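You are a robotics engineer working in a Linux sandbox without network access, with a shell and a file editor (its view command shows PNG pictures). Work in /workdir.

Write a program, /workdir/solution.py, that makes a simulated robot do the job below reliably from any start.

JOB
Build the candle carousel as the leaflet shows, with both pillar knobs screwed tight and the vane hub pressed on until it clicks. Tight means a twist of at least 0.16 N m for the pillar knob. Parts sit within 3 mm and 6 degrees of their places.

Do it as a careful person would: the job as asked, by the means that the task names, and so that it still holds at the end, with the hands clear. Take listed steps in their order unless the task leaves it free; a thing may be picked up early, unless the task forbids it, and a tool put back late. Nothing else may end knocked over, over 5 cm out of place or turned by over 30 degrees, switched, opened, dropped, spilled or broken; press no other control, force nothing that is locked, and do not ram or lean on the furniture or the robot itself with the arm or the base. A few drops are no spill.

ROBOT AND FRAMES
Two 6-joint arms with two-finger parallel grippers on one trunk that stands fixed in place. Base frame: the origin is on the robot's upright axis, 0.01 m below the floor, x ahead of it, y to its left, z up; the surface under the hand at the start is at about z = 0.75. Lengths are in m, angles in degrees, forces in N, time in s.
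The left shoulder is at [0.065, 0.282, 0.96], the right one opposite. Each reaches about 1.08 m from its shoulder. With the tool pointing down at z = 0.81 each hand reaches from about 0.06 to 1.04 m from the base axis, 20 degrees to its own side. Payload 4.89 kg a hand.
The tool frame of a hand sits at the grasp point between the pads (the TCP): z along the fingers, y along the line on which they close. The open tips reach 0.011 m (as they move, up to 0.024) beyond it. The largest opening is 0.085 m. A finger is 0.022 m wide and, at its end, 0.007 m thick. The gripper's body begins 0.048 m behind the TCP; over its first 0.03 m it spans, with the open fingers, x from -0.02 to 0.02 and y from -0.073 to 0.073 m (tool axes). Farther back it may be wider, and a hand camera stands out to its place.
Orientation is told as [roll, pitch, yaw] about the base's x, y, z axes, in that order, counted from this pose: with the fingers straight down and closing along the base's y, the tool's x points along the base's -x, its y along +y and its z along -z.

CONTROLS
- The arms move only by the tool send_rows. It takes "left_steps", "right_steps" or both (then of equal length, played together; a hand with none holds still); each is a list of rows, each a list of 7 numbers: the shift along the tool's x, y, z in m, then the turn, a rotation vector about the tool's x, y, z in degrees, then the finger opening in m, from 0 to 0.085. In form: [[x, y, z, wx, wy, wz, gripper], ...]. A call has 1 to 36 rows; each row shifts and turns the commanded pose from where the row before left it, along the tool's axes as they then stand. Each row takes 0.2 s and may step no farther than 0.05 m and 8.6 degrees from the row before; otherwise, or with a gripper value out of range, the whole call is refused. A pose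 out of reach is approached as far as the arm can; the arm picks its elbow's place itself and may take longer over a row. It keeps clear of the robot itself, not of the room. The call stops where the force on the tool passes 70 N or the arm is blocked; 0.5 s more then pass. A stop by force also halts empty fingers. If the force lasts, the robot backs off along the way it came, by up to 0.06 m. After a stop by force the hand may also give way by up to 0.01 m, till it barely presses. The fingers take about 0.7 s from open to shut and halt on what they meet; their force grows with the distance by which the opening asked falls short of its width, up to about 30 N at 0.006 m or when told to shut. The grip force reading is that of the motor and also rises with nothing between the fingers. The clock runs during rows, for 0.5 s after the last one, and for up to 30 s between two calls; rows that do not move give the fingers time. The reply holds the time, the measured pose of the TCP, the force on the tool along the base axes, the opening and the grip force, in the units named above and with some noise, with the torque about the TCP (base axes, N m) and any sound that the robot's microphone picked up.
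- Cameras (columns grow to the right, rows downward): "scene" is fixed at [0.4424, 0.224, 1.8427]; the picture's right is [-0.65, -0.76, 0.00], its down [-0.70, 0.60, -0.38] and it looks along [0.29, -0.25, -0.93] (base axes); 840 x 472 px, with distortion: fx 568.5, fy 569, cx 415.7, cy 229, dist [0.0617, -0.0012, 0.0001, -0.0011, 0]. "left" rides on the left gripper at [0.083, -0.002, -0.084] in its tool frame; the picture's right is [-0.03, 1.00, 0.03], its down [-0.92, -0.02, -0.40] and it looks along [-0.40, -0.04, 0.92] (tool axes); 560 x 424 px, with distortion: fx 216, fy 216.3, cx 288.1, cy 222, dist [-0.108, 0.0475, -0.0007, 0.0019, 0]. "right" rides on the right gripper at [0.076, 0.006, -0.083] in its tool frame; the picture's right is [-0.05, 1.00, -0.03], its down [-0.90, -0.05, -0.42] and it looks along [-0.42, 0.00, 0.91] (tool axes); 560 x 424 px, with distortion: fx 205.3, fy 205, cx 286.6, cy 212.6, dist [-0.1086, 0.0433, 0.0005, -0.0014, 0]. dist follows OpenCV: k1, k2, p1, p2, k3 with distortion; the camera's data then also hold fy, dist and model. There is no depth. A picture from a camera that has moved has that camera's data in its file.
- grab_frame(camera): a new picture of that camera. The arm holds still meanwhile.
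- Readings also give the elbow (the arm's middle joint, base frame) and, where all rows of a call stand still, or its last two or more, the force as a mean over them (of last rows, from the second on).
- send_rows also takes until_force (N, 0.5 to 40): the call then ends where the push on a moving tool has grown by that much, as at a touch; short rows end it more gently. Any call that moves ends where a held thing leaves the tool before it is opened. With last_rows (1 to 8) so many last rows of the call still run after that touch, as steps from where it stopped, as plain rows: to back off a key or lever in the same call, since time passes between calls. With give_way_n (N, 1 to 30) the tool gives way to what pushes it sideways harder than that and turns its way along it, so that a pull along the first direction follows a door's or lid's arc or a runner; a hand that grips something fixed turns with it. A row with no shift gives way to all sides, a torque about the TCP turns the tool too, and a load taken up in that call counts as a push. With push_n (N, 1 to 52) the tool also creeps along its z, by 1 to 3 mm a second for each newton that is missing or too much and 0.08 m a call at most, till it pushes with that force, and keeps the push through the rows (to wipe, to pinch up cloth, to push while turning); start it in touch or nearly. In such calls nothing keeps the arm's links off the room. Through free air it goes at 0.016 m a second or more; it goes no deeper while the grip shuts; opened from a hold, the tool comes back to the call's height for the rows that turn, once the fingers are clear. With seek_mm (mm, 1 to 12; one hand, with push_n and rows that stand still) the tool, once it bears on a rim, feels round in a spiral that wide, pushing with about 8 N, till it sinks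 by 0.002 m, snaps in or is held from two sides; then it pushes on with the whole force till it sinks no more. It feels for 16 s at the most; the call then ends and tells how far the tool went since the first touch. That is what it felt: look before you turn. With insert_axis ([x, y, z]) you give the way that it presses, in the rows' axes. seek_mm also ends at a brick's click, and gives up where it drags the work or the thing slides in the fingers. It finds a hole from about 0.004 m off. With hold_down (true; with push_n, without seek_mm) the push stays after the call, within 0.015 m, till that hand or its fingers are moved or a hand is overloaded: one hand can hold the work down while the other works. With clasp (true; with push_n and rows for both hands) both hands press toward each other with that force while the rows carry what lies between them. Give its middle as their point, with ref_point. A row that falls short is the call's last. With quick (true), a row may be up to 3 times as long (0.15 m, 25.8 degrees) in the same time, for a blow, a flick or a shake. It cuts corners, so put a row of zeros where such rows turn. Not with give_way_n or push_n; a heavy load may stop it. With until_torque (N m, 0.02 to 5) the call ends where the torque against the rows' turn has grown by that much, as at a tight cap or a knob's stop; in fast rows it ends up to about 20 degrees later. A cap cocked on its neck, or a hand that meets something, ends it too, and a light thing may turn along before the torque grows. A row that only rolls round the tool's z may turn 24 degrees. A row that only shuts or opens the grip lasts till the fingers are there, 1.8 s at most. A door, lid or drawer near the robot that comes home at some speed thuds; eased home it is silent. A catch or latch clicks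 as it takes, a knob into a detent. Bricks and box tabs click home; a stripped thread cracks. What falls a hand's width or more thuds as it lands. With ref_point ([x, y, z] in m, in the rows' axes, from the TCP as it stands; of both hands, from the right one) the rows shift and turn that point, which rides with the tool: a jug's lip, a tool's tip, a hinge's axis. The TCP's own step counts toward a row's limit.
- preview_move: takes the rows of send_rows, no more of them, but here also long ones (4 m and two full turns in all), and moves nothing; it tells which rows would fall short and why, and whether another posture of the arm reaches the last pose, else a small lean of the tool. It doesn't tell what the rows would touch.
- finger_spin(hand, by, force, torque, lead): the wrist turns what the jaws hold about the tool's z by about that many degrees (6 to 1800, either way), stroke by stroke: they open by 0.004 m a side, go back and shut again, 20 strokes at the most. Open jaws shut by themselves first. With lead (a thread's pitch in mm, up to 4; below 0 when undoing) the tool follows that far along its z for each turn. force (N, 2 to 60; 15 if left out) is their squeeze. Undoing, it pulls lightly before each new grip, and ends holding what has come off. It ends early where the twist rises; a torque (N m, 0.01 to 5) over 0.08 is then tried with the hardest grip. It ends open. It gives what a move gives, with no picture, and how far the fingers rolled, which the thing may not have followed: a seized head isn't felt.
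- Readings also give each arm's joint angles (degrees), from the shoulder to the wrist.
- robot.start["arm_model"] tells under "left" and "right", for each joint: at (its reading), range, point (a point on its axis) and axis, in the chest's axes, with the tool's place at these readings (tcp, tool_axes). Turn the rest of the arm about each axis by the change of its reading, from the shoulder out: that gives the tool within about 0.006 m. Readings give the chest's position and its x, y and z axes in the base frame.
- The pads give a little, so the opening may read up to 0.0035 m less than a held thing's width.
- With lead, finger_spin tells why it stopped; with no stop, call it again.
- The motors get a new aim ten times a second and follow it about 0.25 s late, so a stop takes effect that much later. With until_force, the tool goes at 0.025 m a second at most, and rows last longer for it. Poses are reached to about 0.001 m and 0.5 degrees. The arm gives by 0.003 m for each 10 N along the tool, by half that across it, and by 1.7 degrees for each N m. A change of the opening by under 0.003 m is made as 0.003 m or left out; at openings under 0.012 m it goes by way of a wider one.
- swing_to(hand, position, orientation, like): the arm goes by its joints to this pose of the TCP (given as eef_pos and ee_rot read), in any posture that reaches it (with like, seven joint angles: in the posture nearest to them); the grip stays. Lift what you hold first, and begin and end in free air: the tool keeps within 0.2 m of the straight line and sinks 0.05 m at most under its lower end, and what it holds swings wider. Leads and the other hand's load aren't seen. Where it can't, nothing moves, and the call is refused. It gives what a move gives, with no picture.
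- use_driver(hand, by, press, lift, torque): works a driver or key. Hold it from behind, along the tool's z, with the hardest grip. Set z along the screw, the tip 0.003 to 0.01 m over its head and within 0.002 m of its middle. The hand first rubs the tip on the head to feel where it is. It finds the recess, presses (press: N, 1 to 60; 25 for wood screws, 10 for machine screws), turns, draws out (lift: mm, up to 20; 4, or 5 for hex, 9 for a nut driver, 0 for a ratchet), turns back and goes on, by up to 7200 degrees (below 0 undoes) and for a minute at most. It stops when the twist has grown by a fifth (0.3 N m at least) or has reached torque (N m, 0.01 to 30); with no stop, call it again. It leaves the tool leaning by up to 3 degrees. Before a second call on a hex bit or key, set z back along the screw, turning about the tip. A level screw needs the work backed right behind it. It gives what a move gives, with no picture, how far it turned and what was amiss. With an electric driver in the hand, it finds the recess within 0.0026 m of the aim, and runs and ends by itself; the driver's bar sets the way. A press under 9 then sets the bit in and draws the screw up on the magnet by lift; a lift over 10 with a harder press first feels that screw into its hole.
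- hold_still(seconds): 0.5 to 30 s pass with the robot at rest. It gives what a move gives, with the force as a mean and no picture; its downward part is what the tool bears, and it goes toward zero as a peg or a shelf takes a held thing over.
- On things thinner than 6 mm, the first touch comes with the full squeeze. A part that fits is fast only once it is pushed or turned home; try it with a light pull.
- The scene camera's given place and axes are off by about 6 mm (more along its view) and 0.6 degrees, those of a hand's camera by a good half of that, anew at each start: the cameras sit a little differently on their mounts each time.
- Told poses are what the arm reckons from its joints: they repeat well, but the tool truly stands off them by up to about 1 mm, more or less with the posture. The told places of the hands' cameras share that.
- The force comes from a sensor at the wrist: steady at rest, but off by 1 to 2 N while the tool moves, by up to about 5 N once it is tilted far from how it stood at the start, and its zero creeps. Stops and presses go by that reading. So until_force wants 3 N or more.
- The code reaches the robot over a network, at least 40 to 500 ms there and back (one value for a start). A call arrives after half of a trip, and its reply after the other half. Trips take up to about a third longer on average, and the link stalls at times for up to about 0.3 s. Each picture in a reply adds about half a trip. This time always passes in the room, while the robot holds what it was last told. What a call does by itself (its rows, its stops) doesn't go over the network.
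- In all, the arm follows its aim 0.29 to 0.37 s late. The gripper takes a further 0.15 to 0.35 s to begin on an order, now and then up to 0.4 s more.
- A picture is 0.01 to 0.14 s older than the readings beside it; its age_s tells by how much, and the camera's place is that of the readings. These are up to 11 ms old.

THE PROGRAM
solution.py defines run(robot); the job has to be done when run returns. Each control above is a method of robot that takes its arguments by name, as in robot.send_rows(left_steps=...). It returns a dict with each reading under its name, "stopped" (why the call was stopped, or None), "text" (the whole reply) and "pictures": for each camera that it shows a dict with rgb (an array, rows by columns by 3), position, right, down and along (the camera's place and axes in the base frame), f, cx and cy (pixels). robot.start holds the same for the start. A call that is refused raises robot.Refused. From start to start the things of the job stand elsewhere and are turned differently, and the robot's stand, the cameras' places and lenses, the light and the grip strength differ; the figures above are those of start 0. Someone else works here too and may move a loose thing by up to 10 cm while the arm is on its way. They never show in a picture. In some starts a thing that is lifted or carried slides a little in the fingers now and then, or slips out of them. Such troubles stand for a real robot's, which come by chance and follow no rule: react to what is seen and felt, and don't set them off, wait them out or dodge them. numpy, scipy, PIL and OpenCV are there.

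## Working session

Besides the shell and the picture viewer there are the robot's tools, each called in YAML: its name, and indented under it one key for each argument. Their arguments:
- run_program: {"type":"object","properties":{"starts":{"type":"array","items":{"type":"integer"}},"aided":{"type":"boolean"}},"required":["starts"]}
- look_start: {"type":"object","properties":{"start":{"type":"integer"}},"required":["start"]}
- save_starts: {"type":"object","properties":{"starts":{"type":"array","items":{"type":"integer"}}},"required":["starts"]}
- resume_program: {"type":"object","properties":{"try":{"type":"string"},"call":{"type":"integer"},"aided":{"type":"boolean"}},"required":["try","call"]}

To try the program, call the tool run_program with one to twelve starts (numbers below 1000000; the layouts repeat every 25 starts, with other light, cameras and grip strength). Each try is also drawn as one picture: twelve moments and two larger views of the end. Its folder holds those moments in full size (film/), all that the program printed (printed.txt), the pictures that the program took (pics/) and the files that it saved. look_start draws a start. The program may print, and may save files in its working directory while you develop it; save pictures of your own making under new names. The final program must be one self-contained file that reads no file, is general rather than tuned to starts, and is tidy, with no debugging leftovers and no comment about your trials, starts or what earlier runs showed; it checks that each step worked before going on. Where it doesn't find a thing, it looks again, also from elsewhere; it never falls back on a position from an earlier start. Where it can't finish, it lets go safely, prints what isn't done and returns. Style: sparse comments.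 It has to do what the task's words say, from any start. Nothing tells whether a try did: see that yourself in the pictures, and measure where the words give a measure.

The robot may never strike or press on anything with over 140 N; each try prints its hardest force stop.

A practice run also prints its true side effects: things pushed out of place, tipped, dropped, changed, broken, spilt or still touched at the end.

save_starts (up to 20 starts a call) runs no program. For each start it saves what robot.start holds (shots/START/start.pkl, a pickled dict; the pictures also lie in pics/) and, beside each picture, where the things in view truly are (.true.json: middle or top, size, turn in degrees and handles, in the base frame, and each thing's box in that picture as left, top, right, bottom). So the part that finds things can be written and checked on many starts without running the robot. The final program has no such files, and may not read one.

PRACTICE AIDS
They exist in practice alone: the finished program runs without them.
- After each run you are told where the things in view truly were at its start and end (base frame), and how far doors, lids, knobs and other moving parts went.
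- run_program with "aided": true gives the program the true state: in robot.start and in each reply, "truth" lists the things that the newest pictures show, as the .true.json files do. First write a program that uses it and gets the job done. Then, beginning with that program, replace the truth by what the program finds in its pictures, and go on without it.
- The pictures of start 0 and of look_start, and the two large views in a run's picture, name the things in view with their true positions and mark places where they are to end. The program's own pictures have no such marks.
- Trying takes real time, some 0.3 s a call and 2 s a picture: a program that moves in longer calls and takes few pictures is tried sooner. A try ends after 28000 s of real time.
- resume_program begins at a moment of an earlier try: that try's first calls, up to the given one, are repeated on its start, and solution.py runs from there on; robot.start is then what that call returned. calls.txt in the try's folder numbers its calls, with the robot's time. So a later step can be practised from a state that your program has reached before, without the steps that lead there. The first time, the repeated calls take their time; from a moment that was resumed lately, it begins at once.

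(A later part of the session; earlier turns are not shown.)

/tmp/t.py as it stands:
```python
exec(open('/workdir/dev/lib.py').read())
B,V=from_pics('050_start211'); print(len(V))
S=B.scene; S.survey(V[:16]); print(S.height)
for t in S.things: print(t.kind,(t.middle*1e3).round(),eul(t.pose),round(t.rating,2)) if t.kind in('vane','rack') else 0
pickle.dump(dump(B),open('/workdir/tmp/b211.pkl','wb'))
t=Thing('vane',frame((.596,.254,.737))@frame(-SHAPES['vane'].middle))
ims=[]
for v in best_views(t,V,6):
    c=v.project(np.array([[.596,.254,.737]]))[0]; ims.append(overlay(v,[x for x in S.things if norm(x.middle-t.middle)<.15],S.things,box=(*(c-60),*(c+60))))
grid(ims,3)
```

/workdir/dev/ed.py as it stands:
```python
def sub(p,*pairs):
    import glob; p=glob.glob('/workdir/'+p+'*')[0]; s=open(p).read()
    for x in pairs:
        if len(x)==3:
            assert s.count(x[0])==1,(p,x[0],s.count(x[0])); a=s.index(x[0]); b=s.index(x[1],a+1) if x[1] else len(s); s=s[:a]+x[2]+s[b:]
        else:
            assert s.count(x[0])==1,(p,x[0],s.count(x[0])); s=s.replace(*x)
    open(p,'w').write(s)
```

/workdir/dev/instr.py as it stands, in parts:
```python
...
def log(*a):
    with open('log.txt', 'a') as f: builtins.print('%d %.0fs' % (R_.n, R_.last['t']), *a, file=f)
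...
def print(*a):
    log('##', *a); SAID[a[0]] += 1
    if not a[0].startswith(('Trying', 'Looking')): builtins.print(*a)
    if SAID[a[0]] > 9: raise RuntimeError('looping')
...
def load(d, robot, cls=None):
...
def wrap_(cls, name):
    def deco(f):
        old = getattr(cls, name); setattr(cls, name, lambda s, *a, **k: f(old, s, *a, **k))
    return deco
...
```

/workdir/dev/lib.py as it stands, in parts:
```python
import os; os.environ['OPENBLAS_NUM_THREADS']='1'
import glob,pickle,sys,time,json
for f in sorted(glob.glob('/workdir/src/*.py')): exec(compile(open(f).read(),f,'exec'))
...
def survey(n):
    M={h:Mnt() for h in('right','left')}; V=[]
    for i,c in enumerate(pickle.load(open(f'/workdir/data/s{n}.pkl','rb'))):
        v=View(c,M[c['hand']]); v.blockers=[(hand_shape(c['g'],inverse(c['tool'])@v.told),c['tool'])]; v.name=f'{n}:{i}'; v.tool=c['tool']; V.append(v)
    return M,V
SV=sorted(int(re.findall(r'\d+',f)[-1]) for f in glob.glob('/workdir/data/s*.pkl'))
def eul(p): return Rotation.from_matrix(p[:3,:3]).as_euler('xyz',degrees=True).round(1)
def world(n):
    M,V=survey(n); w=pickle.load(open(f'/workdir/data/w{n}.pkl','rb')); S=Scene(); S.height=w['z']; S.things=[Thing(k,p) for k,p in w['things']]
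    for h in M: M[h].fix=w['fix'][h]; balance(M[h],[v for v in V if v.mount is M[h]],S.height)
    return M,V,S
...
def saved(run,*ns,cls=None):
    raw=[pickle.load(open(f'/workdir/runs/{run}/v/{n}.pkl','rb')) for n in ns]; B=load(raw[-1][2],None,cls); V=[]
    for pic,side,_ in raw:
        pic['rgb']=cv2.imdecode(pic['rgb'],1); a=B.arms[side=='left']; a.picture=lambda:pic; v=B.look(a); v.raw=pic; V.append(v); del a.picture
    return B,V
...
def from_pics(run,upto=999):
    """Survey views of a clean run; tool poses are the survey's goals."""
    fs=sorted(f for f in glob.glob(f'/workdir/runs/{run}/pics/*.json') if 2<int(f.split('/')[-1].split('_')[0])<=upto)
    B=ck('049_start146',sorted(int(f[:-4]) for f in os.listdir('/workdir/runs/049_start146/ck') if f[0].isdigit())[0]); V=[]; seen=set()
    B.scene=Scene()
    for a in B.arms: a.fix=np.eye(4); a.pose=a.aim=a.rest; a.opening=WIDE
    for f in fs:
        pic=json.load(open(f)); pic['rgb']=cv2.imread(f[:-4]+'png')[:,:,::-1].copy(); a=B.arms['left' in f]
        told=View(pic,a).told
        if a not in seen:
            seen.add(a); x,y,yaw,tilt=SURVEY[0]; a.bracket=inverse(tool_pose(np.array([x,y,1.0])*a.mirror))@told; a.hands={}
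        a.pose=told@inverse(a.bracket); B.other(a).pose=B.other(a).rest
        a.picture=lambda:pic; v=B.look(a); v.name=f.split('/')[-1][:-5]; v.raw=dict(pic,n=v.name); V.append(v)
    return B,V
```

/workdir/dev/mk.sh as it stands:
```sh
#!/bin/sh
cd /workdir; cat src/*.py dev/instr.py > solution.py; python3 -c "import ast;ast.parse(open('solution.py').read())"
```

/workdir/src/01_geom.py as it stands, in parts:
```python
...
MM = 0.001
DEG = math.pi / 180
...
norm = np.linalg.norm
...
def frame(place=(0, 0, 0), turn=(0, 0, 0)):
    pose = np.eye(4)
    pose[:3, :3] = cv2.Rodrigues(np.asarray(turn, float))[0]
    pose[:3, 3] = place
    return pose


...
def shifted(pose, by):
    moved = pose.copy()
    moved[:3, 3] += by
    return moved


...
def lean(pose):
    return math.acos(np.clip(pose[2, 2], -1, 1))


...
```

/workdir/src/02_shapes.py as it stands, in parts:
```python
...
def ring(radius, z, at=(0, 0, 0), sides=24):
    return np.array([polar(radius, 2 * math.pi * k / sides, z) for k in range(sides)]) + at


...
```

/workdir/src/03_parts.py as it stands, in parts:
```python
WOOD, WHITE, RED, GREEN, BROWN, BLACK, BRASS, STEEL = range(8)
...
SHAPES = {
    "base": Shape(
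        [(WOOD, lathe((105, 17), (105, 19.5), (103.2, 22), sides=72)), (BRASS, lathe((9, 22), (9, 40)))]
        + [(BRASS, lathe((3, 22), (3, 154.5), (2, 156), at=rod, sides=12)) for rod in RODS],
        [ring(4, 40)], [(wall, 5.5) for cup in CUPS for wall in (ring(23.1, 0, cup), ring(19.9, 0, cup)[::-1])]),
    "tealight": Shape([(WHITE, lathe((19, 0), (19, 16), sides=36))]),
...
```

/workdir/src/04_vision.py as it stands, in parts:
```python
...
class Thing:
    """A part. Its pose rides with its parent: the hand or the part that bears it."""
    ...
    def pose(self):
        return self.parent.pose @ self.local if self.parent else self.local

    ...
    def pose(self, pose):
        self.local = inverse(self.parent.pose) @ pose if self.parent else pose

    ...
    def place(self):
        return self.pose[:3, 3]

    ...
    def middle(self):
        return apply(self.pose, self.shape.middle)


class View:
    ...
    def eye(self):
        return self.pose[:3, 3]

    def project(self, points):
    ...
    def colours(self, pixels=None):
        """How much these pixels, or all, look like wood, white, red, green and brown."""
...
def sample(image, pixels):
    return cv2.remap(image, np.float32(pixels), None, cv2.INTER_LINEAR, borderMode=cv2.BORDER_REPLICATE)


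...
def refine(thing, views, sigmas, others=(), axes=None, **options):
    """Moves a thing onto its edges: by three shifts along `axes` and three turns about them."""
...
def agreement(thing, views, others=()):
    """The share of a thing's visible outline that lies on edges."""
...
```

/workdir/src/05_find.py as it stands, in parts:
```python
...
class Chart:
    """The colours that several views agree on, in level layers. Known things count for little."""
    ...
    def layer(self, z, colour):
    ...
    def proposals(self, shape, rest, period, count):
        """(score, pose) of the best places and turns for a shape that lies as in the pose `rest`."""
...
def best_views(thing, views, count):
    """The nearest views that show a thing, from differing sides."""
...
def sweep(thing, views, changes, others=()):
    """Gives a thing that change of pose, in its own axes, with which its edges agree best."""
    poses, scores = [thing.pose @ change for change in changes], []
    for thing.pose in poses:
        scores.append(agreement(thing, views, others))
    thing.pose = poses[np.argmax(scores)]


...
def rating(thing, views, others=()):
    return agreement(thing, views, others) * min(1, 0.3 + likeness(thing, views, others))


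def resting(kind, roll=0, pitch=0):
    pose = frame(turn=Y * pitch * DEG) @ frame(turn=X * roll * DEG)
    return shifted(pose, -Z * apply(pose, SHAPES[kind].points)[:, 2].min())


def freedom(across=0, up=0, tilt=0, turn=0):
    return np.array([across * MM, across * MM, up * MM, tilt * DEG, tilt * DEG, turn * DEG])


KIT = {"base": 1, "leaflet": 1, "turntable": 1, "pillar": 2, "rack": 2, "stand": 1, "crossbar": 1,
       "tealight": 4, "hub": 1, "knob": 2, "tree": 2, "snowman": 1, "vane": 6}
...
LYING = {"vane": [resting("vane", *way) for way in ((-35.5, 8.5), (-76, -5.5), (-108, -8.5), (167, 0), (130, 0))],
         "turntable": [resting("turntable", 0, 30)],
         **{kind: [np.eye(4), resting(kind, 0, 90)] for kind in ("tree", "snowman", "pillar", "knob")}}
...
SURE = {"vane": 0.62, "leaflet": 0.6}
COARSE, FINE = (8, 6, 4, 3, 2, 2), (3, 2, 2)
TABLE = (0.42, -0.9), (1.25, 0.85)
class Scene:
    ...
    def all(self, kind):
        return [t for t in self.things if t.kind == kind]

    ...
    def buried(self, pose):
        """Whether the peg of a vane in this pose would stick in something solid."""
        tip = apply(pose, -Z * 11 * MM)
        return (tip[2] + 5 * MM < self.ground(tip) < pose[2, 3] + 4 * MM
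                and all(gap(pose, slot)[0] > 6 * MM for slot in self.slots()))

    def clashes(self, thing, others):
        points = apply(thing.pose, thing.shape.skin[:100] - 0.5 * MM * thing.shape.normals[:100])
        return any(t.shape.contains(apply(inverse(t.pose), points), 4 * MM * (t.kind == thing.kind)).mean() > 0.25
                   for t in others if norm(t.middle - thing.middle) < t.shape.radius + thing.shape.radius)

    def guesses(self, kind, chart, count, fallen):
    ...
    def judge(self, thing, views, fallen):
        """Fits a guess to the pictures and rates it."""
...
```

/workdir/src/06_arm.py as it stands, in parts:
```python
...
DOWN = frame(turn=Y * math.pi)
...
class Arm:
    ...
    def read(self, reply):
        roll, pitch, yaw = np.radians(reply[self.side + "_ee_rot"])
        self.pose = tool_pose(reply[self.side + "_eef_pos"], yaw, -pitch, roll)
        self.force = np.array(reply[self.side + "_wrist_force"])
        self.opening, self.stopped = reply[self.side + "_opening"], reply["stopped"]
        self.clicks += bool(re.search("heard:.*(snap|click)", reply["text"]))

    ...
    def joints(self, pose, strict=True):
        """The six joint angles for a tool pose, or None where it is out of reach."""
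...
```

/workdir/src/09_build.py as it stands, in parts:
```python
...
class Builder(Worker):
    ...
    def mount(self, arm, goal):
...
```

View /workdir/tmp/a.png

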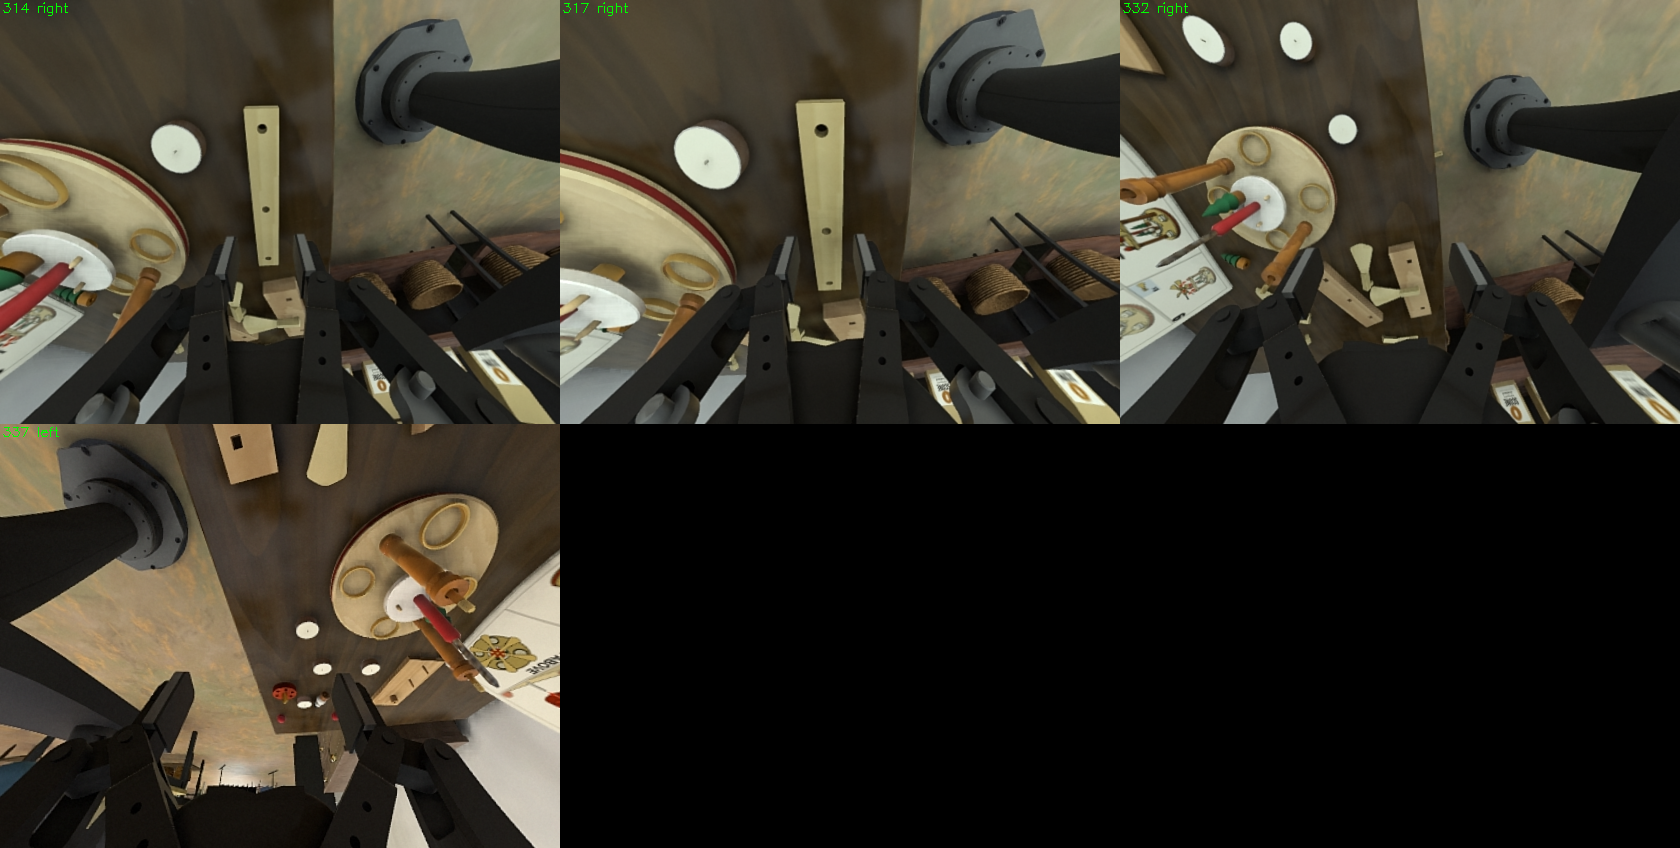

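```bash
cd /workdir && sed -i "s|^import glob,pickle,sys,time,json|import glob,pickle,sys,time,json; sys.path.insert(0,'/workdir/dev')|" dev/lib.py && rm tmp/a.png && python3 /tmp/t.py
```

```text
48
0.7335069960497814
rack [832. 187. 743.] [0.  0.  9.5] 0.77
rack [662. 171. 744.] [ 0.   0.  -3.5] 0.73
vane [944.  27. 740.] [-33.4   8.3  89.2] 0.82
vane [725. 354. 740.] [-35.2   8.6 178. ] 0.81
vane [607.  80. 741.] [ -34.4    8.2 -106. ] 0.78
vane [755. 187. 740.] [-35.    8.7 -91.4] 0.77
vane [975. 203. 740.] [-34.8   8.5 -98.3] 0.76Traceback (most recent call last):
  File "/tmp/t.py", line 5, in <module>
    pickle.dump(dump(B),open('/workdir/tmp/b211.pkl','wb'))
    ~~~~~~~~~~~^^^^^^^^^^^^^^^^^^^^^^^^^^^^^^^^^^^^^^^^^^^^
AttributeError: Can't get local object 'from_pics.<locals>.<lambda>'
```

```bash
cd /workdir && sed -i "s|v.raw=dict(pic,n=v.name); V.append(v)|v.raw=dict(pic,n=v.name); V.append(v); del a.picture|" dev/lib.py && python3 /tmp/t.py >/dev/null
```

```text
(no output)
```

View /workdir/tmp/a.png

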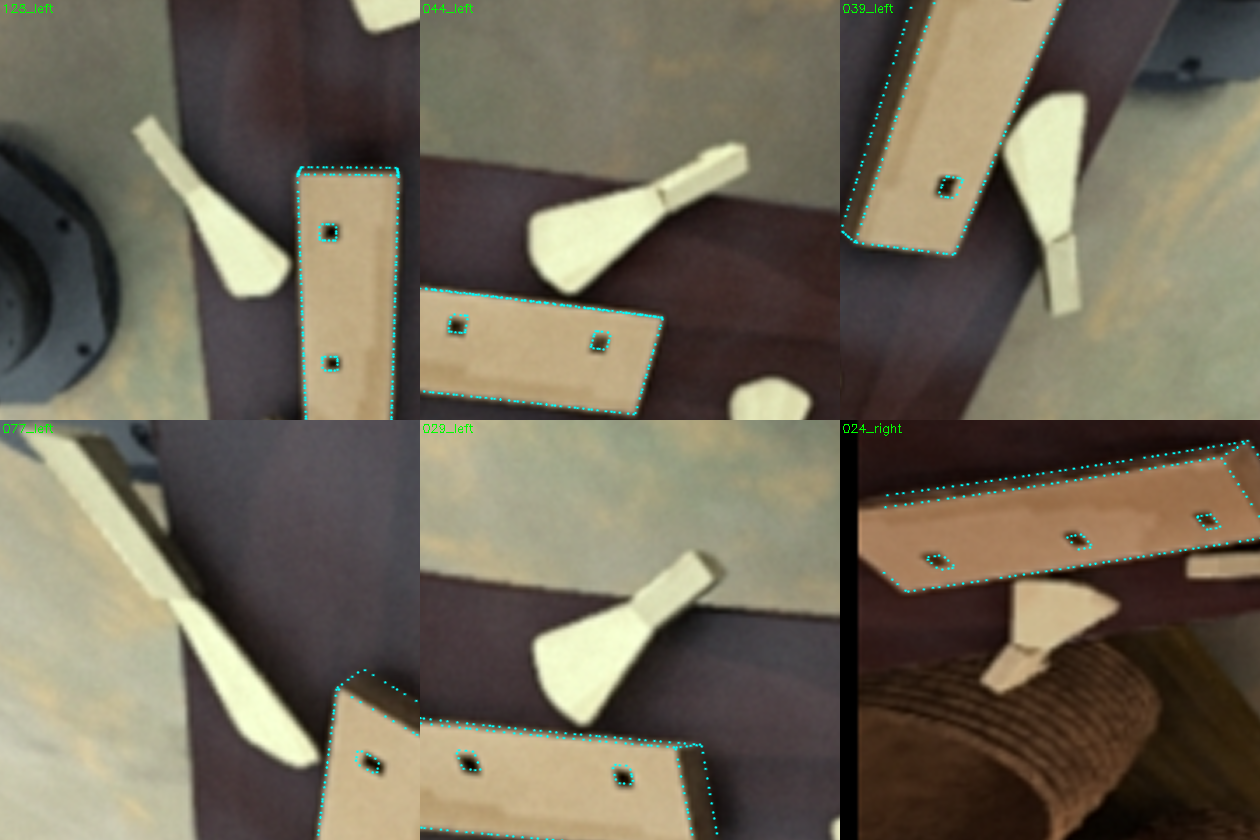

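```bash
cd /workdir && cat > /tmp/t.py <<'EOF'
exec(open('/workdir/dev/lib.py').read())
B,V=from_pics('050_start211'); C=load(pickle.load(open('/workdir/tmp/b211.pkl','rb')),None)
for a,c in zip(B.arms,C.arms): a.fix,a.white,a.table=c.fix,c.white,c.table
S=C.scene; V=V[:16]; P=np.array([.596,.254,.737])
for keep in (1,0):
  if not keep: S.things=[t for t in S.things if t.kind!='vane']
  chart=Chart(V,*TABLE,S.things)
  for fallen in (False,True):
    G=S.guesses('vane',chart,13,fallen); print('fallen',fallen,len(G),[tuple((g.middle[:2]*100).round().astype(int).tolist()) for g in G[:24]])
    for k,g in enumerate(G):
        if norm(g.middle-P)<.03 and k<60:
            e=eul(g.pose); r=S.judge(g,V,fallen); print('  ',k,e,'->',(g.middle*1e3).round(),eul(g.pose),round(r,2))
EOF
python3 /tmp/t.py
```

```text
fallen False 37 [(56, 2), (53, -51), (53, -46), (72, 35), (53, -56), (65, -74), (61, 25), (55, -30), (53, -48), (53, -53), (94, 3), (65, -73), (56, 6), (97, 20), (60, 10), (83, 14), (82, 21), (83, 16), (65, 20), (81, 23), (65, 13), (65, 15), (65, 22), (78, 18)]
   6 [  0.    3.  176.5] -> [609. 247. 756.] [-167.9    9.6  165.5] 0.15
fallen True 468 [(55, -75), (55, -74), (61, -68), (55, -75), (61, -68), (54, -76), (65, -70), (62, -68), (61, -67), (65, -68), (62, -69), (55, -75), (55, -25), (65, -71), (55, -76), (54, -77), (65, -69), (65, -71), (57, -67), (54, -47), (55, -72), (66, -71), (65, -72), (61, -80)]
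fallen False 37 [(75, 19), (94, 3), (61, 8), (72, 35), (97, 20), (98, 20), (95, 0), (98, 22), (76, 19), (93, 3), (75, 35), (94, 5), (62, 8), (60, 10), (61, 25), (83, 14), (82, 21), (83, 16), (65, 20), (81, 23), (65, 13), (78, 18), (65, 15), (65, 22)]
   14 [  0.    3.  176.5] -> [609. 247. 756.] [-167.9    9.6  165.5] 0.15
fallen True 468 [(76, 19), (61, 8), (94, 3), (76, 19), (94, 2), (73, 35), (98, 20), (93, 2), (76, 19), (75, 19), (61, 8), (93, 2), (61, 8), (61, 8), (94, 0), (73, 35), (61, 8), (61, 8), (61, 8), (94, 3), (94, 2), (97, 21), (76, 19), (94, 3)]
```

```bash
cd /workdir && cat > /tmp/t.py <<'EOF'
exec(open('/workdir/dev/lib.py').read())
B,V=from_pics('050_start211'); C=load(pickle.load(open('/workdir/tmp/b211.pkl','rb')),None)
for a,c in zip(B.arms,C.arms): a.fix,a.white,a.table=c.fix,c.white,c.table
S=C.scene; V=V[:16]; P=np.array([.596,.254,.737])
chart=Chart(V,*TABLE,S.things)
cv2.imwrite('/workdir/tmp/a.png',cv2.resize(chart.layer(.738,WOOD)[::-1,::-1]*255,None,fx=2,fy=2))
rest=shifted(LYING['vane'][0],Z*S.height)
for k,(s,p) in enumerate(chart.proposals(SHAPES['vane'],rest,2*math.pi,40)):
    g=Thing('vane',p); print(k,round(s,2),(g.middle[:2]*100).round(),end='; ')
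    if norm(g.middle-P)<.03: e=eul(g.pose); r=S.judge(g,V,False); print('\n  ',k,e,'->',(g.middle*1e3).round(),eul(g.pose),round(r,2))
g=Thing('vane',frame(P,Z*-60*DEG)@frame(turn=X*-32*DEG)@frame(-SHAPES['vane'].middle)); W=best_views(g,V,4)
refine(g,W,freedom(5,6,20,20),S.things,reaches=COARSE); print('\n',g.middle,eul(g.pose),rating(g,W,S.things),agreement(g,W,S.things),S.buried(g.pose))
g.pose=g.pose@frame(Z * 11.8 * MM, X * math.pi); print(rating(g,W,S.things),agreement(g,W,S.things))
EOF
python3 /tmp/t.py
```

```text
0 0.32 [56.  2.]; 1 0.32 [ 53. -51.]; 2 0.31 [ 53. -46.]; 3 0.31 [72. 35.]; 4 0.31 [ 53. -56.]; 5 0.3 [ 65. -74.]; 6 0.3 [ 55. -30.]; 7 0.3 [ 53. -48.]; 8 0.29 [ 53. -53.]; 9 0.29 [94.  3.]; 10 0.29 [ 65. -73.]; 11 0.29 [56.  6.]; 12 0.29 [97. 20.]; 13 0.29 [75. 19.]; 14 0.29 [ 61. -69.]; 15 0.29 [ 55. -28.]; 16 0.28 [ 53. -43.]; 17 0.28 [ 61. -83.]; 18 0.28 [ 61. -84.]; 19 0.28 [55. -6.]; 20 0.27 [ 58. -82.]; 21 0.27 [ 57. -69.]; 22 0.27 [61.  8.]; 23 0.27 [55. 59.]; 24 0.27 [ 42. -10.]; 25 0.26 [ 55. -77.]; 26 0.26 [55. -0.]; 27 0.26 [ 54. -32.]; 28 0.26 [ 55. -10.]; 29 0.26 [ 85. -81.]; 30 0.26 [ 54. -40.]; 31 0.26 [ 64. -69.]; 32 0.25 [ 55. -24.]; 33 0.25 [ 54. -35.]; 34 0.25 [55. -3.]; 35 0.25 [ 59. -68.]; 36 0.24 [41. 42.]; 37 0.24 [ 53. -69.]; 38 0.24 [ 54. -25.]; 39 0.24 [ 63. -85.]; 
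 [0.5962 0.2539 0.7378] [-13.4  -0.3 -59.5] 0.7001666193777336 0.7988280127616956 True
0.6194784112909602 0.7066861120495441[ WARN:0@1.243] global loadsave.cpp:1063 imwrite_ Unsupported depth image for selected encoder is fallbacked to CV_8U.
```

View /workdir/tmp/a.png

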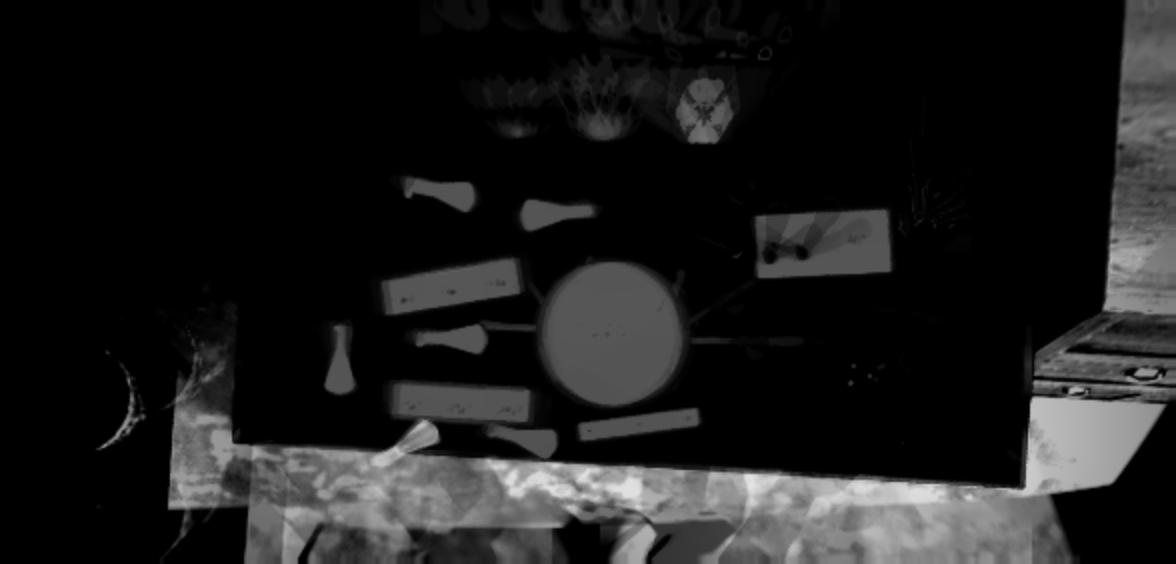

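```bash
cd /workdir && cat > /tmp/t.py <<'EOF'
exec(open('/workdir/dev/lib.py').read())
B,V=from_pics('050_start211'); C=load(pickle.load(open('/workdir/tmp/b211.pkl','rb')),None)
for a,c in zip(B.arms,C.arms): a.fix,a.white,a.table=c.fix,c.white,c.table
S=C.scene; V=V[:16]; P=np.array([.596,.254,.737])
for reg in ((P-.1,P+.1),TABLE):
  chart=Chart(V,*reg,S.things)
  for rest in (LYING['vane'][0],resting('vane',-30,0)):
    rest=shifted(rest,Z*S.height)
    for k,(s,p) in enumerate(chart.proposals(SHAPES['vane'],rest,2*math.pi,4)):
        g=Thing('vane',p); print(k,round(s,2),(g.middle[:2]*100).round(),eul(p),end='; ')
    print()
print([(a.white,a.table) for a in B.arms])
for v in V[8:11]:
    pts=np.array([[.61,.235,.738],[.53,.25,.738],[.54,0,.738],[.66,.14,.753],[.76,-.02,.755]]); print(sample(v.rgb,v.project(pts)[None])[0].tolist(), v.colours(v.project(pts))[0,:,0])
EOF
python3 /tmp/t.py; cat dev/tsurvey.py; ls data | tr '\n' ' '
```

```text
0 0.3 [59. 26.] [-35.5   8.5 -61.5]; 1 0.25 [64. 24.] [ -35.5    8.5 -158. ]; 2 0.24 [64. 22.] [-35.5   8.5 158. ]; 3 0.21 [58. 32.] [-35.5   8.5  96.6]; 
0 0.29 [60. 26.] [-30.    0.  -61.5]; 1 0.22 [64. 22.] [-30.    0.  149.3]; 2 0.19 [58. 27.] [-30.    0.   87.8]; 3 0.19 [64. 23.] [-30.    0.   35.1]; 
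0 0.32 [56.  2.] [-35.5   8.5  96.6]; 1 0.32 [ 53. -51.] [-35.5   8.5  96.6]; 2 0.31 [ 53. -46.] [-35.5   8.5  96.6]; 3 0.31 [72. 35.] [-35.5   8.5 175.6]; 
0 0.3 [ 65. -73.] [-30.    0.   96.6]; 1 0.28 [59. 26.] [-30.    0.  -61.5]; 2 0.28 [ 57. -68.] [ -30.     0.  -175.6]; 3 0.27 [56.  0.] [-30.    0.   96.6]; 
[(array([208.3447, 195.4263, 190.5602]), array([65., 46., 44.])), (array([213.3268, 227.4872, 224.416 ]), array([76., 66., 66.]))]
[[244, 254, 208], [168, 168, 137], [179, 177, 151], [201, 180, 140], [190, 193, 150]] [0.4075 0.7667 0.4895 1.     1.    ]
[[52, 41, 43], [52, 41, 43], [52, 41, 43], [52, 41, 43], [52, 41, 43]] [0. 0. 0. 0. 0.]
[[252, 253, 219], [208, 206, 178], [200, 201, 169], [216, 192, 151], [183, 178, 124]] [0.8    0.3736 0.4773 1.     1.    ]
exec(open('lib.py').read())
import cProfile,pstats
def one(n):
    M,V=survey(n); t0=time.process_time(); S=Scene(); S.survey(V); T=truth(n); z0=[t for t in T if t['name']=='carousel base'][0]['foot_top_z'][0]
    s=f'{n} {time.process_time()-t0:.0f}s z={S.height:.4f} '
    for k in KIT:
        s+=k[:3]+('!!MISSING' if len(S.all(k))<KIT[k] else '')+':'
        for t in S.all(k):
            c=[norm(np.array(u['centre'])-Z*(z0-S.height)-t.middle*(1,1,1 if k!='base' else 0)-Z*(k=='base')*(S.height+.078)) for u in T if NAMES.get(u['name'],u['name'])==k]
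            s+=f'{t.rating*100:.0f}'+(f'[!{min(c)*1e3:.0f}mm]' if len(c)==KIT[k] and min(c)>.003 else '')+(f'[lean{lean(t.pose)/DEG:.0f}]' if lean(t.pose)>.1 and not(k=='vane' and abs(lean(t.pose)/DEG-36)<5) else '')+' '
    pickle.dump(dict(z=S.height,fix={h:M[h].fix for h in M},things=[(t.kind,t.pose) for t in S.things]),open(f'/workdir/data/w{n}.pkl','wb'))
    return s
if __name__=='__main__':
    ns=[int(a) for a in sys.argv[1:]] or SV
    if len(ns)==1:
        p=cProfile.Profile(); print(p.runcall(one,ns[0])); pstats.Stats(p).sort_stats('cumtime').print_stats('src',12)
    else:
        import multiprocessing as mp
        for s in mp.get_context('fork').Pool(2).imap(one,ns): print(s)
s100.pkl s101.pkl s102.pkl s103.pkl s104.pkl s105.pkl s106.pkl s107.pkl s108.pkl s109.pkl s110.pkl s111.pkl s112.pkl s113.pkl s114.pkl s115.pkl s116.pkl s117.pkl s118.pkl s119.pkl s120.pkl s121.pkl s122.pkl s123.pkl w100.pkl w101.pkl w102.pkl w103.pkl w104.pkl w105.pkl w106.pkl w107.pkl w108.pkl w109.pkl w110.pkl w111.pkl w112.pkl w113.pkl w114.pkl w115.pkl w116.pkl w117.pkl w118.pkl w119.pkl w120.pkl w121.pkl w122.pkl w123.pkl 
```

```bash
cd /workdir && grep -n "found vane" runs/045_start120/log.txt runs/046_start120/log.txt | cut -c1-140 | sed -E 's/ +/ /g'
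```

```text
runs/045_start120/log.txt:386:917 1908s found vane [645.7 442.3 741.8] [-34.4 8.4 76.7] err[-0.3 0.5 0.3] tilt 35.3/35
runs/045_start120/log.txt:419:983 2033s found vane [987.5 482.2 731.8] [ -13.1 -0.1 -116.7] err[-1.8 1.6 -6.4] tilt 13.1/167
runs/045_start120/log.txt:447:1039 2131s found vane [634.3 178.1 745.1] [159.4 -13.1 -47.7] err[0.3 0.6 0.1] tilt 155.7/156
runs/046_start120/log.txt:4:983 2033s found vane [989.8 481. 743.6] [ 166.7 0.1 -116.7] err[-0.6 0.9 -0.2] tilt 166.7/167
runs/046_start120/log.txt:27:1032 2162s found vane [ 738.6 -281.8 736. ] [-74.7 -5.9 22.1] err[ 1.1 -0. -0.5] tilt 74.8/77
```

```bash
cd /workdir && cat > /tmp/t.py <<'EOF'
exec(open('/workdir/dev/lib.py').read())
for run,n,p,e in (('045_start120',983,[989.8,481,743.6],[166.7,.1,-116.7]),('045_start120',1039,[634.3,178.1,745.1],[159.4,-13.1,-47.7])):
    ns=[k for k in sorted(int(f[:-4]) for f in os.listdir(f'/workdir/runs/{run}/v')) if k<=n][-3:]
    B,V=saved(run,*ns); others=[t for t in B.scene.things if not t.lost]
    g=Thing('vane',frame(np.array(p)*MM,Rotation.from_euler('xyz',e,degrees=True).as_rotvec()))
    for k in range(2):
        refine(g,V,freedom(5,6,20,8),others,reaches=COARSE); a=agreement(g,V,others); g.pose=g.pose@frame(Z * 11.8 * MM, X * math.pi); print(n,k,round(a,3),round(agreement(g,V,others),3))
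EOF
python3 /tmp/t.py
```

```text
983 0 0.846 0.84
983 1 0.846 0.848
1039 0 0.732 0.705
1039 1 0.707 0.725
```

```bash
cd /workdir && cat > /tmp/t.py <<'EOF'
exec(open('/workdir/dev/lib.py').read())
def stat(p,V,S):
    t=Thing('knob',frame((*p[:2],S.height))); r=ring(15*MM,0,t.place); out=[]
    for v in best_views(t,V,4):
        c=np.median(sample(v.rgb,v.project(r)[None])[0],0); out.append(abs(np.log((c+10)/(v.mount.table+10))).max())
    return np.min(out)
for n in SV:
    M,V,S=world(n)
    print(n,'table',max(round(stat(t.place,V,S),2) for t in S.all('vane') if t.place[2]<S.height+.016),'floor',min(round(stat((.47,y),V,S),2) for y in (-.1,.05,.2)),end=' | ')
EOF
python3 /tmp/t.py
```

```text
100 table 0.26 floor 0.19 | 101 table 0.22 floor 0.2 | 102 table 0.25 floor 0.15 | 103 table 0.19 floor 0.18 | 104 table 0.3 floor 0.25 | 105 table 0.35 floor 0.22 | 106 table 0.21 floor 0.07 | 107 table 0.23 floor 0.05 | 108 table 0.18 floor 0.24 | 109 table 0.19 floor 0.3 | 110 table 0.26 floor 0.34 | 111 table 0.42 floor 0.32 | 112 table 0.19 floor 0.38 | 113 table 0.28 floor 0.37 | 114 table 0.3 floor 0.25 | 115 table 0.19 floor 0.17 | 116 table 0.24 floor 0.14 | 117 table 0.17 floor 0.14 | 118 table 0.35 floor 0.3 | 119 table 0.27 floor 0.33 | 120 table 0.13 floor 0.1 | 121 table 0.26 floor 0.15 | 122 table 0.16 floor 0.22 | 123 table 0.17 floor 0.31 | 
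```

```bash
cd /workdir && cat > /tmp/e.py <<'EOF'
import sys,glob; sys.path.insert(0,'/workdir/dev')
from ed import sub
sub('src/04',('np.float32(rgb[..., 0] > 248)','np.float32(rgb[..., :2].max(-1) > 248)'))
sub('src/05',
('def judge(self, thing, views, fallen):','def judge(self, thing, views, fallen, tumbled):'),
('''            flips = np.eye(4), frame(Z * 11.8 * MM, X * math.pi)
            sweep(thing, views, [flip for flip in flips if not self.buried(thing.pose @ flip)], self.things)
''','''            # Upside down it looks much as it does with its peg over the table's edge.
            flips = [flip for flip in (np.eye(4), frame(Z * 11.8 * MM, X * math.pi))
                     if not (self.buried(thing.pose @ flip) if tumbled else lean(thing.pose @ flip) > 120 * DEG)]
            sweep(thing, views, flips, self.things)
'''),
('''        rated, found, sure = {}, [], []
''','''    def calibrate''','''        rated, found, sure, barren = {}, [], [], []
        tumbled = hints and not self.buried(hints[0])
        for extra, fallen in itertools.product((7, 60), (False, True)):
            if found and extra > 7 and len(found) == count:
                break
            chart, judged = Chart(views, *region, self.things + sure), 0
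            poses = [*hints] + [guess.pose for guess in found + self.guesses(kind, chart, count + extra, fallen)]
            poses[24:24] = [shifted(pose, way) for pose in poses[:count + 2] for way in ring(7 * MM, 0, sides=4)]
            for thing in (Thing(kind, pose) for pose in poses):
                middle = thing.middle
                if judged > 50 + extra or self.clashes(thing, sure) or sum(norm(middle - m) < 0.02 for m in barren) > 3:
                    continue
                judged += 1
                if self.judge(thing, views, fallen, tumbled) < 0.15:
                    barren.append(middle)
                elif thing.rating > 0.7 * SURE.get(kind, 0.48):
                    rated[thing] = 0.05 * fallen - thing.rating
                    found = []
                    for t in sorted(rated, key=rated.get):
                        if len(found) < count and not self.clashes(t, found + self.things):
                            found.append(t)
                    sure = [t for t in found if t.rating > (enough or SURE.get(kind, 0.48))]
                    if len(sure) == count:
                        return sure
        return found

'''))
sub('src/05',("            if found and extra > 7 and len(found) == count:","            if extra > 7 and sum(t.rating > SURE.get(kind, 0.48) for t in found) == count:"),
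("        rated, found, sure, barren = {}, [], [], []","        rated, found, sure = {}, [], []"),
("            chart, judged = Chart(views, *region, self.things + sure), 0","            chart, judged, barren = Chart(views, *region, self.things + sure), 0, []"))
EOF
python3 /tmp/e.py; python3 dev/lint.py; cat > /tmp/t.py <<'EOF'
exec(open('/workdir/dev/lib.py').read())
for run in sys.argv[1:]:
    B,V=from_pics(run,46); t0=time.process_time()
    S=B.scene; S.survey(V[:16]); print(run,len(V),'%.0fs'%(time.process_time()-t0),' '.join(f"{k[:3]}:"+'!!'*(len(S.all(k))<KIT[k])+','.join('%.0f'%(100*t.rating)+'(%.0f)'%(lean(t.pose)/DEG)*(lean(t.pose)>.1 and abs(lean(t.pose)/DEG-36)>5) for t in S.all(k)) for k in KIT))
EOF
cp /tmp/t.py dev/tpics.py; python3 dev/tpics.py 050_start211; cp -r data bak/data_a; cd dev; timeout 550 python3 tsurvey.py | cut -c1-200
```

```text
unused def run
2160 lines
050_start211 16 19s bas:71 lea:78 tur:73 pil:66,65 rac:77,73 sta:73 cro:77 tea:74,73,69,68 hub:80 kno:84,83 tre:61,55 sno:62 van:82,81,78,77,76,76(14)
100 13s z=0.7416 bas:71 lea:76 tur:72 pil:66 63 rac:78 72 sta:75 cro:79 tea:76 75 73 70 hub:84 kno:84 80 tre:65 65 sno:67 van:81 80 80 79 78[lean74] 77 
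101 15s z=0.7388 bas:68 lea:65 tur:60 pil:63 62 rac:66 57 sta:49 cro:72 tea:67 65 64 63 hub:68 kno:78 74 tre:57 54 sno:55 van:79 77 76 74 72 67 
102 11s z=0.7360 bas:69 lea:77 tur:65 pil:73 58 rac:73 71 sta:62 cro:78 tea:72 70 69 66 hub:80 kno:82 82 tre:63 55 sno:63 van:86 84 82 82 79 78 
103 10s z=0.7382 bas:71 lea:82 tur:66 pil:69 59 rac:80 65 sta:61 cro:78 tea:76 74 72 69 hub:77 kno:79 75 tre:60 58 sno:62 van:89 85 83 81 80 80 
104 11s z=0.7446 bas:73 lea:71 tur:66 pil:61 53 rac:79 74 sta:58 cro:85 tea:71 69 68 67 hub:73 kno:76 72 tre:60 58 sno:65 van:83 82 82 81 81 77 
105 11s z=0.7348 bas:72 lea:65 tur:73 pil:72 66 rac:73 72 sta:75 cro:79 tea:77 75 70 69 hub:81 kno:87 76 tre:63 62 sno:66 van:87 85 84 82[lean54] 81 80 
106 19s z=0.7472 bas:69 lea:64 tur:66 pil:42 42 rac:80 68 sta:65 cro:80 tea:74 69 64 63 hub:70 kno:83 64 tre:61 55 sno:56 van:88 82 82 82 70 69 
107 10s z=0.7399 bas:71 lea:64 tur:67 pil:58 56 rac:83 77 sta:63 cro:77 tea:67 64 61 51 hub:65 kno:68 63 tre:53[!3mm] 52 sno:67 van:84 82 81 80 78 75 
108 11s z=0.7435 bas:68 lea:65 tur:69 pil:65 63 rac:65 61 sta:66 cro:81 tea:70 67 66 66 hub:75 kno:79 77 tre:63 62 sno:59 van:77 74 74 73 72 66 
109 37s z=0.7385 bas:69 lea:62 tur:63 pil:66 63 rac:61 55 sta:61 cro:73 tea:77 69 69 66 hub:78 kno:79 79 tre:58 55 sno:56 van:72 68 68 62 62 61 
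110 14s z=0.7478 bas:73 lea:69 tur:72 pil:63 62 rac:66 64 sta:66 cro:76 tea:71 71 68 67 hub:75 kno:88 78 tre:51 46 sno:58 van:76 75 71 69 68 68 
111 11s z=0.7441 bas:71 lea:69 tur:71 pil:65 62 rac:79 79 sta:70 cro:79 tea:78 77 70 67 hub:86 kno:88 85 tre:61 61 sno:69 van:83 81 81[lean14] 80 78 75 
112 12s z=0.7483 bas:69 lea:66 tur:71 pil:65 59 rac:75 73 sta:77 cro:85 tea:74 73 73 72 hub:86 kno:85 65 tre:65 62 sno:63 van:85 83[!4mm] 83 83 80 75[lean74] 
113 11s z=0.7362 bas:71 lea:83 tur:74 pil:72 64 rac:79 70 sta:71 cro:86 tea:73 72 71 70 hub:82 kno:81 79 tre:60 57 sno:66 van:85 84 83 80 78 78 
114 11s z=0.7470 bas:68 lea:70 tur:73 pil:70 59 rac:78 70 sta:65 cro:79 tea:72 72 69 60 hub:79 kno:81 67 tre:59 54 sno:56 van:79 79 78 77 74 73 
115 11s z=0.7311 bas:70 lea:76 tur:67 pil:68 63 rac:80 73 sta:63 cro:75 tea:70 69 67 67 hub:80 kno:81 76 tre:50 49 sno:53 van:88 85 84 84 82 80 
116 11s z=0.7386 bas:74 lea:64 tur:71 pil:70 65 rac:72 67 sta:77 cro:81 tea:76 75 74 73 hub:85 kno:82 81 tre:62 59 sno:71 van:81 81 80 77 75 73 
117 12s z=0.7362 bas:71 lea:75 tur:69 pil:69 61 rac:80 79 sta:68 cro:77 tea:70 69 68 61 hub:74 kno:81 75 tre:62 56 sno:58 van:88 87 82 82 81 76 
118 18s z=0.7335 bas:73 lea:78 tur:60 pil:70 66 rac:76 76 sta:61 cro:80 tea:77 71 70 66 hub:80 kno:76 67 tre:58 54 sno:56 van:87 84 83 80 78 76 
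119 12s z=0.7338 bas:69 lea:68 tur:70 pil:59 57 rac:78 75 sta:56 cro:77 tea:72 71 69 64 hub:82 kno:86 75 tre:56 53 sno:66 van:83 81 81 80 79 79 
120 25s z=0.7305 bas:66 lea:70 tur:67 pil:68 57 rac:79 73 sta:68 cro:72 tea:72 71 69 66 hub:82 kno:81 75 tre:59 47 sno:48 van:87 87 85 83 81 80 
121 26s z=0.7448 bas:68 lea:70 tur:62 pil:61 61 rac:78 76 sta:61 cro:83 tea:69 67 67 63 hub:70 kno:79 72 tre:54 48 sno:48 van:82 82 80 80 78 69 
122 13s z=0.7383 bas:74 lea:77 tur:70 pil:68 66 rac:76 75 sta:67 cro:81 tea:74 73 71 68 hub:80 kno:82 81 tre:63 61 sno:62 van:85 85 84 83 79 78 
123 20s z=0.7435 bas:71 lea:70 tur:70 pil:58 51 rac:68 51 sta:65 cro:78 tea:68 67 62 62 hub:77 kno:78 73 tre:58 53 sno:58 van:79 73[lean7] 71 74 67 63 
```

```bash
cd /workdir && cat > /tmp/e.py <<'EOF'
import sys,glob; sys.path.insert(0,'/workdir/dev')
from ed import sub
sub('dev/instr',
('''    @wrap_(Worker, 'feel_table')''','''    @wrap_(Worker, 'go')
    def _(old, s, arm, stops):
        a = arm.aim
        try: old(s, arm, stops)
        except Trouble:
            for p in (a, arm.pose, *stops): log('   go', arm.side, p[:3, 3] / MM, eul(p @ DOWN), arm.joints(p, False) / DEG)
            log('   true joints', R_.last[arm.side + '_joint angles'], R_.last['text'][-300:].replace('\\n', ' ')); raise
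    @wrap_(Worker, 'feel_table')'''))
EOF
python3 /tmp/e.py; python3 - <<'EOF'
import pickle,glob
d=pickle.load(open(sorted(glob.glob('/workdir/shots/*/start.pkl'))[0],'rb')); print([k for k in d if 'joint' in k])
EOF
sh dev/mk.sh
```

```text
['left_joint angles', 'right_joint angles']
```

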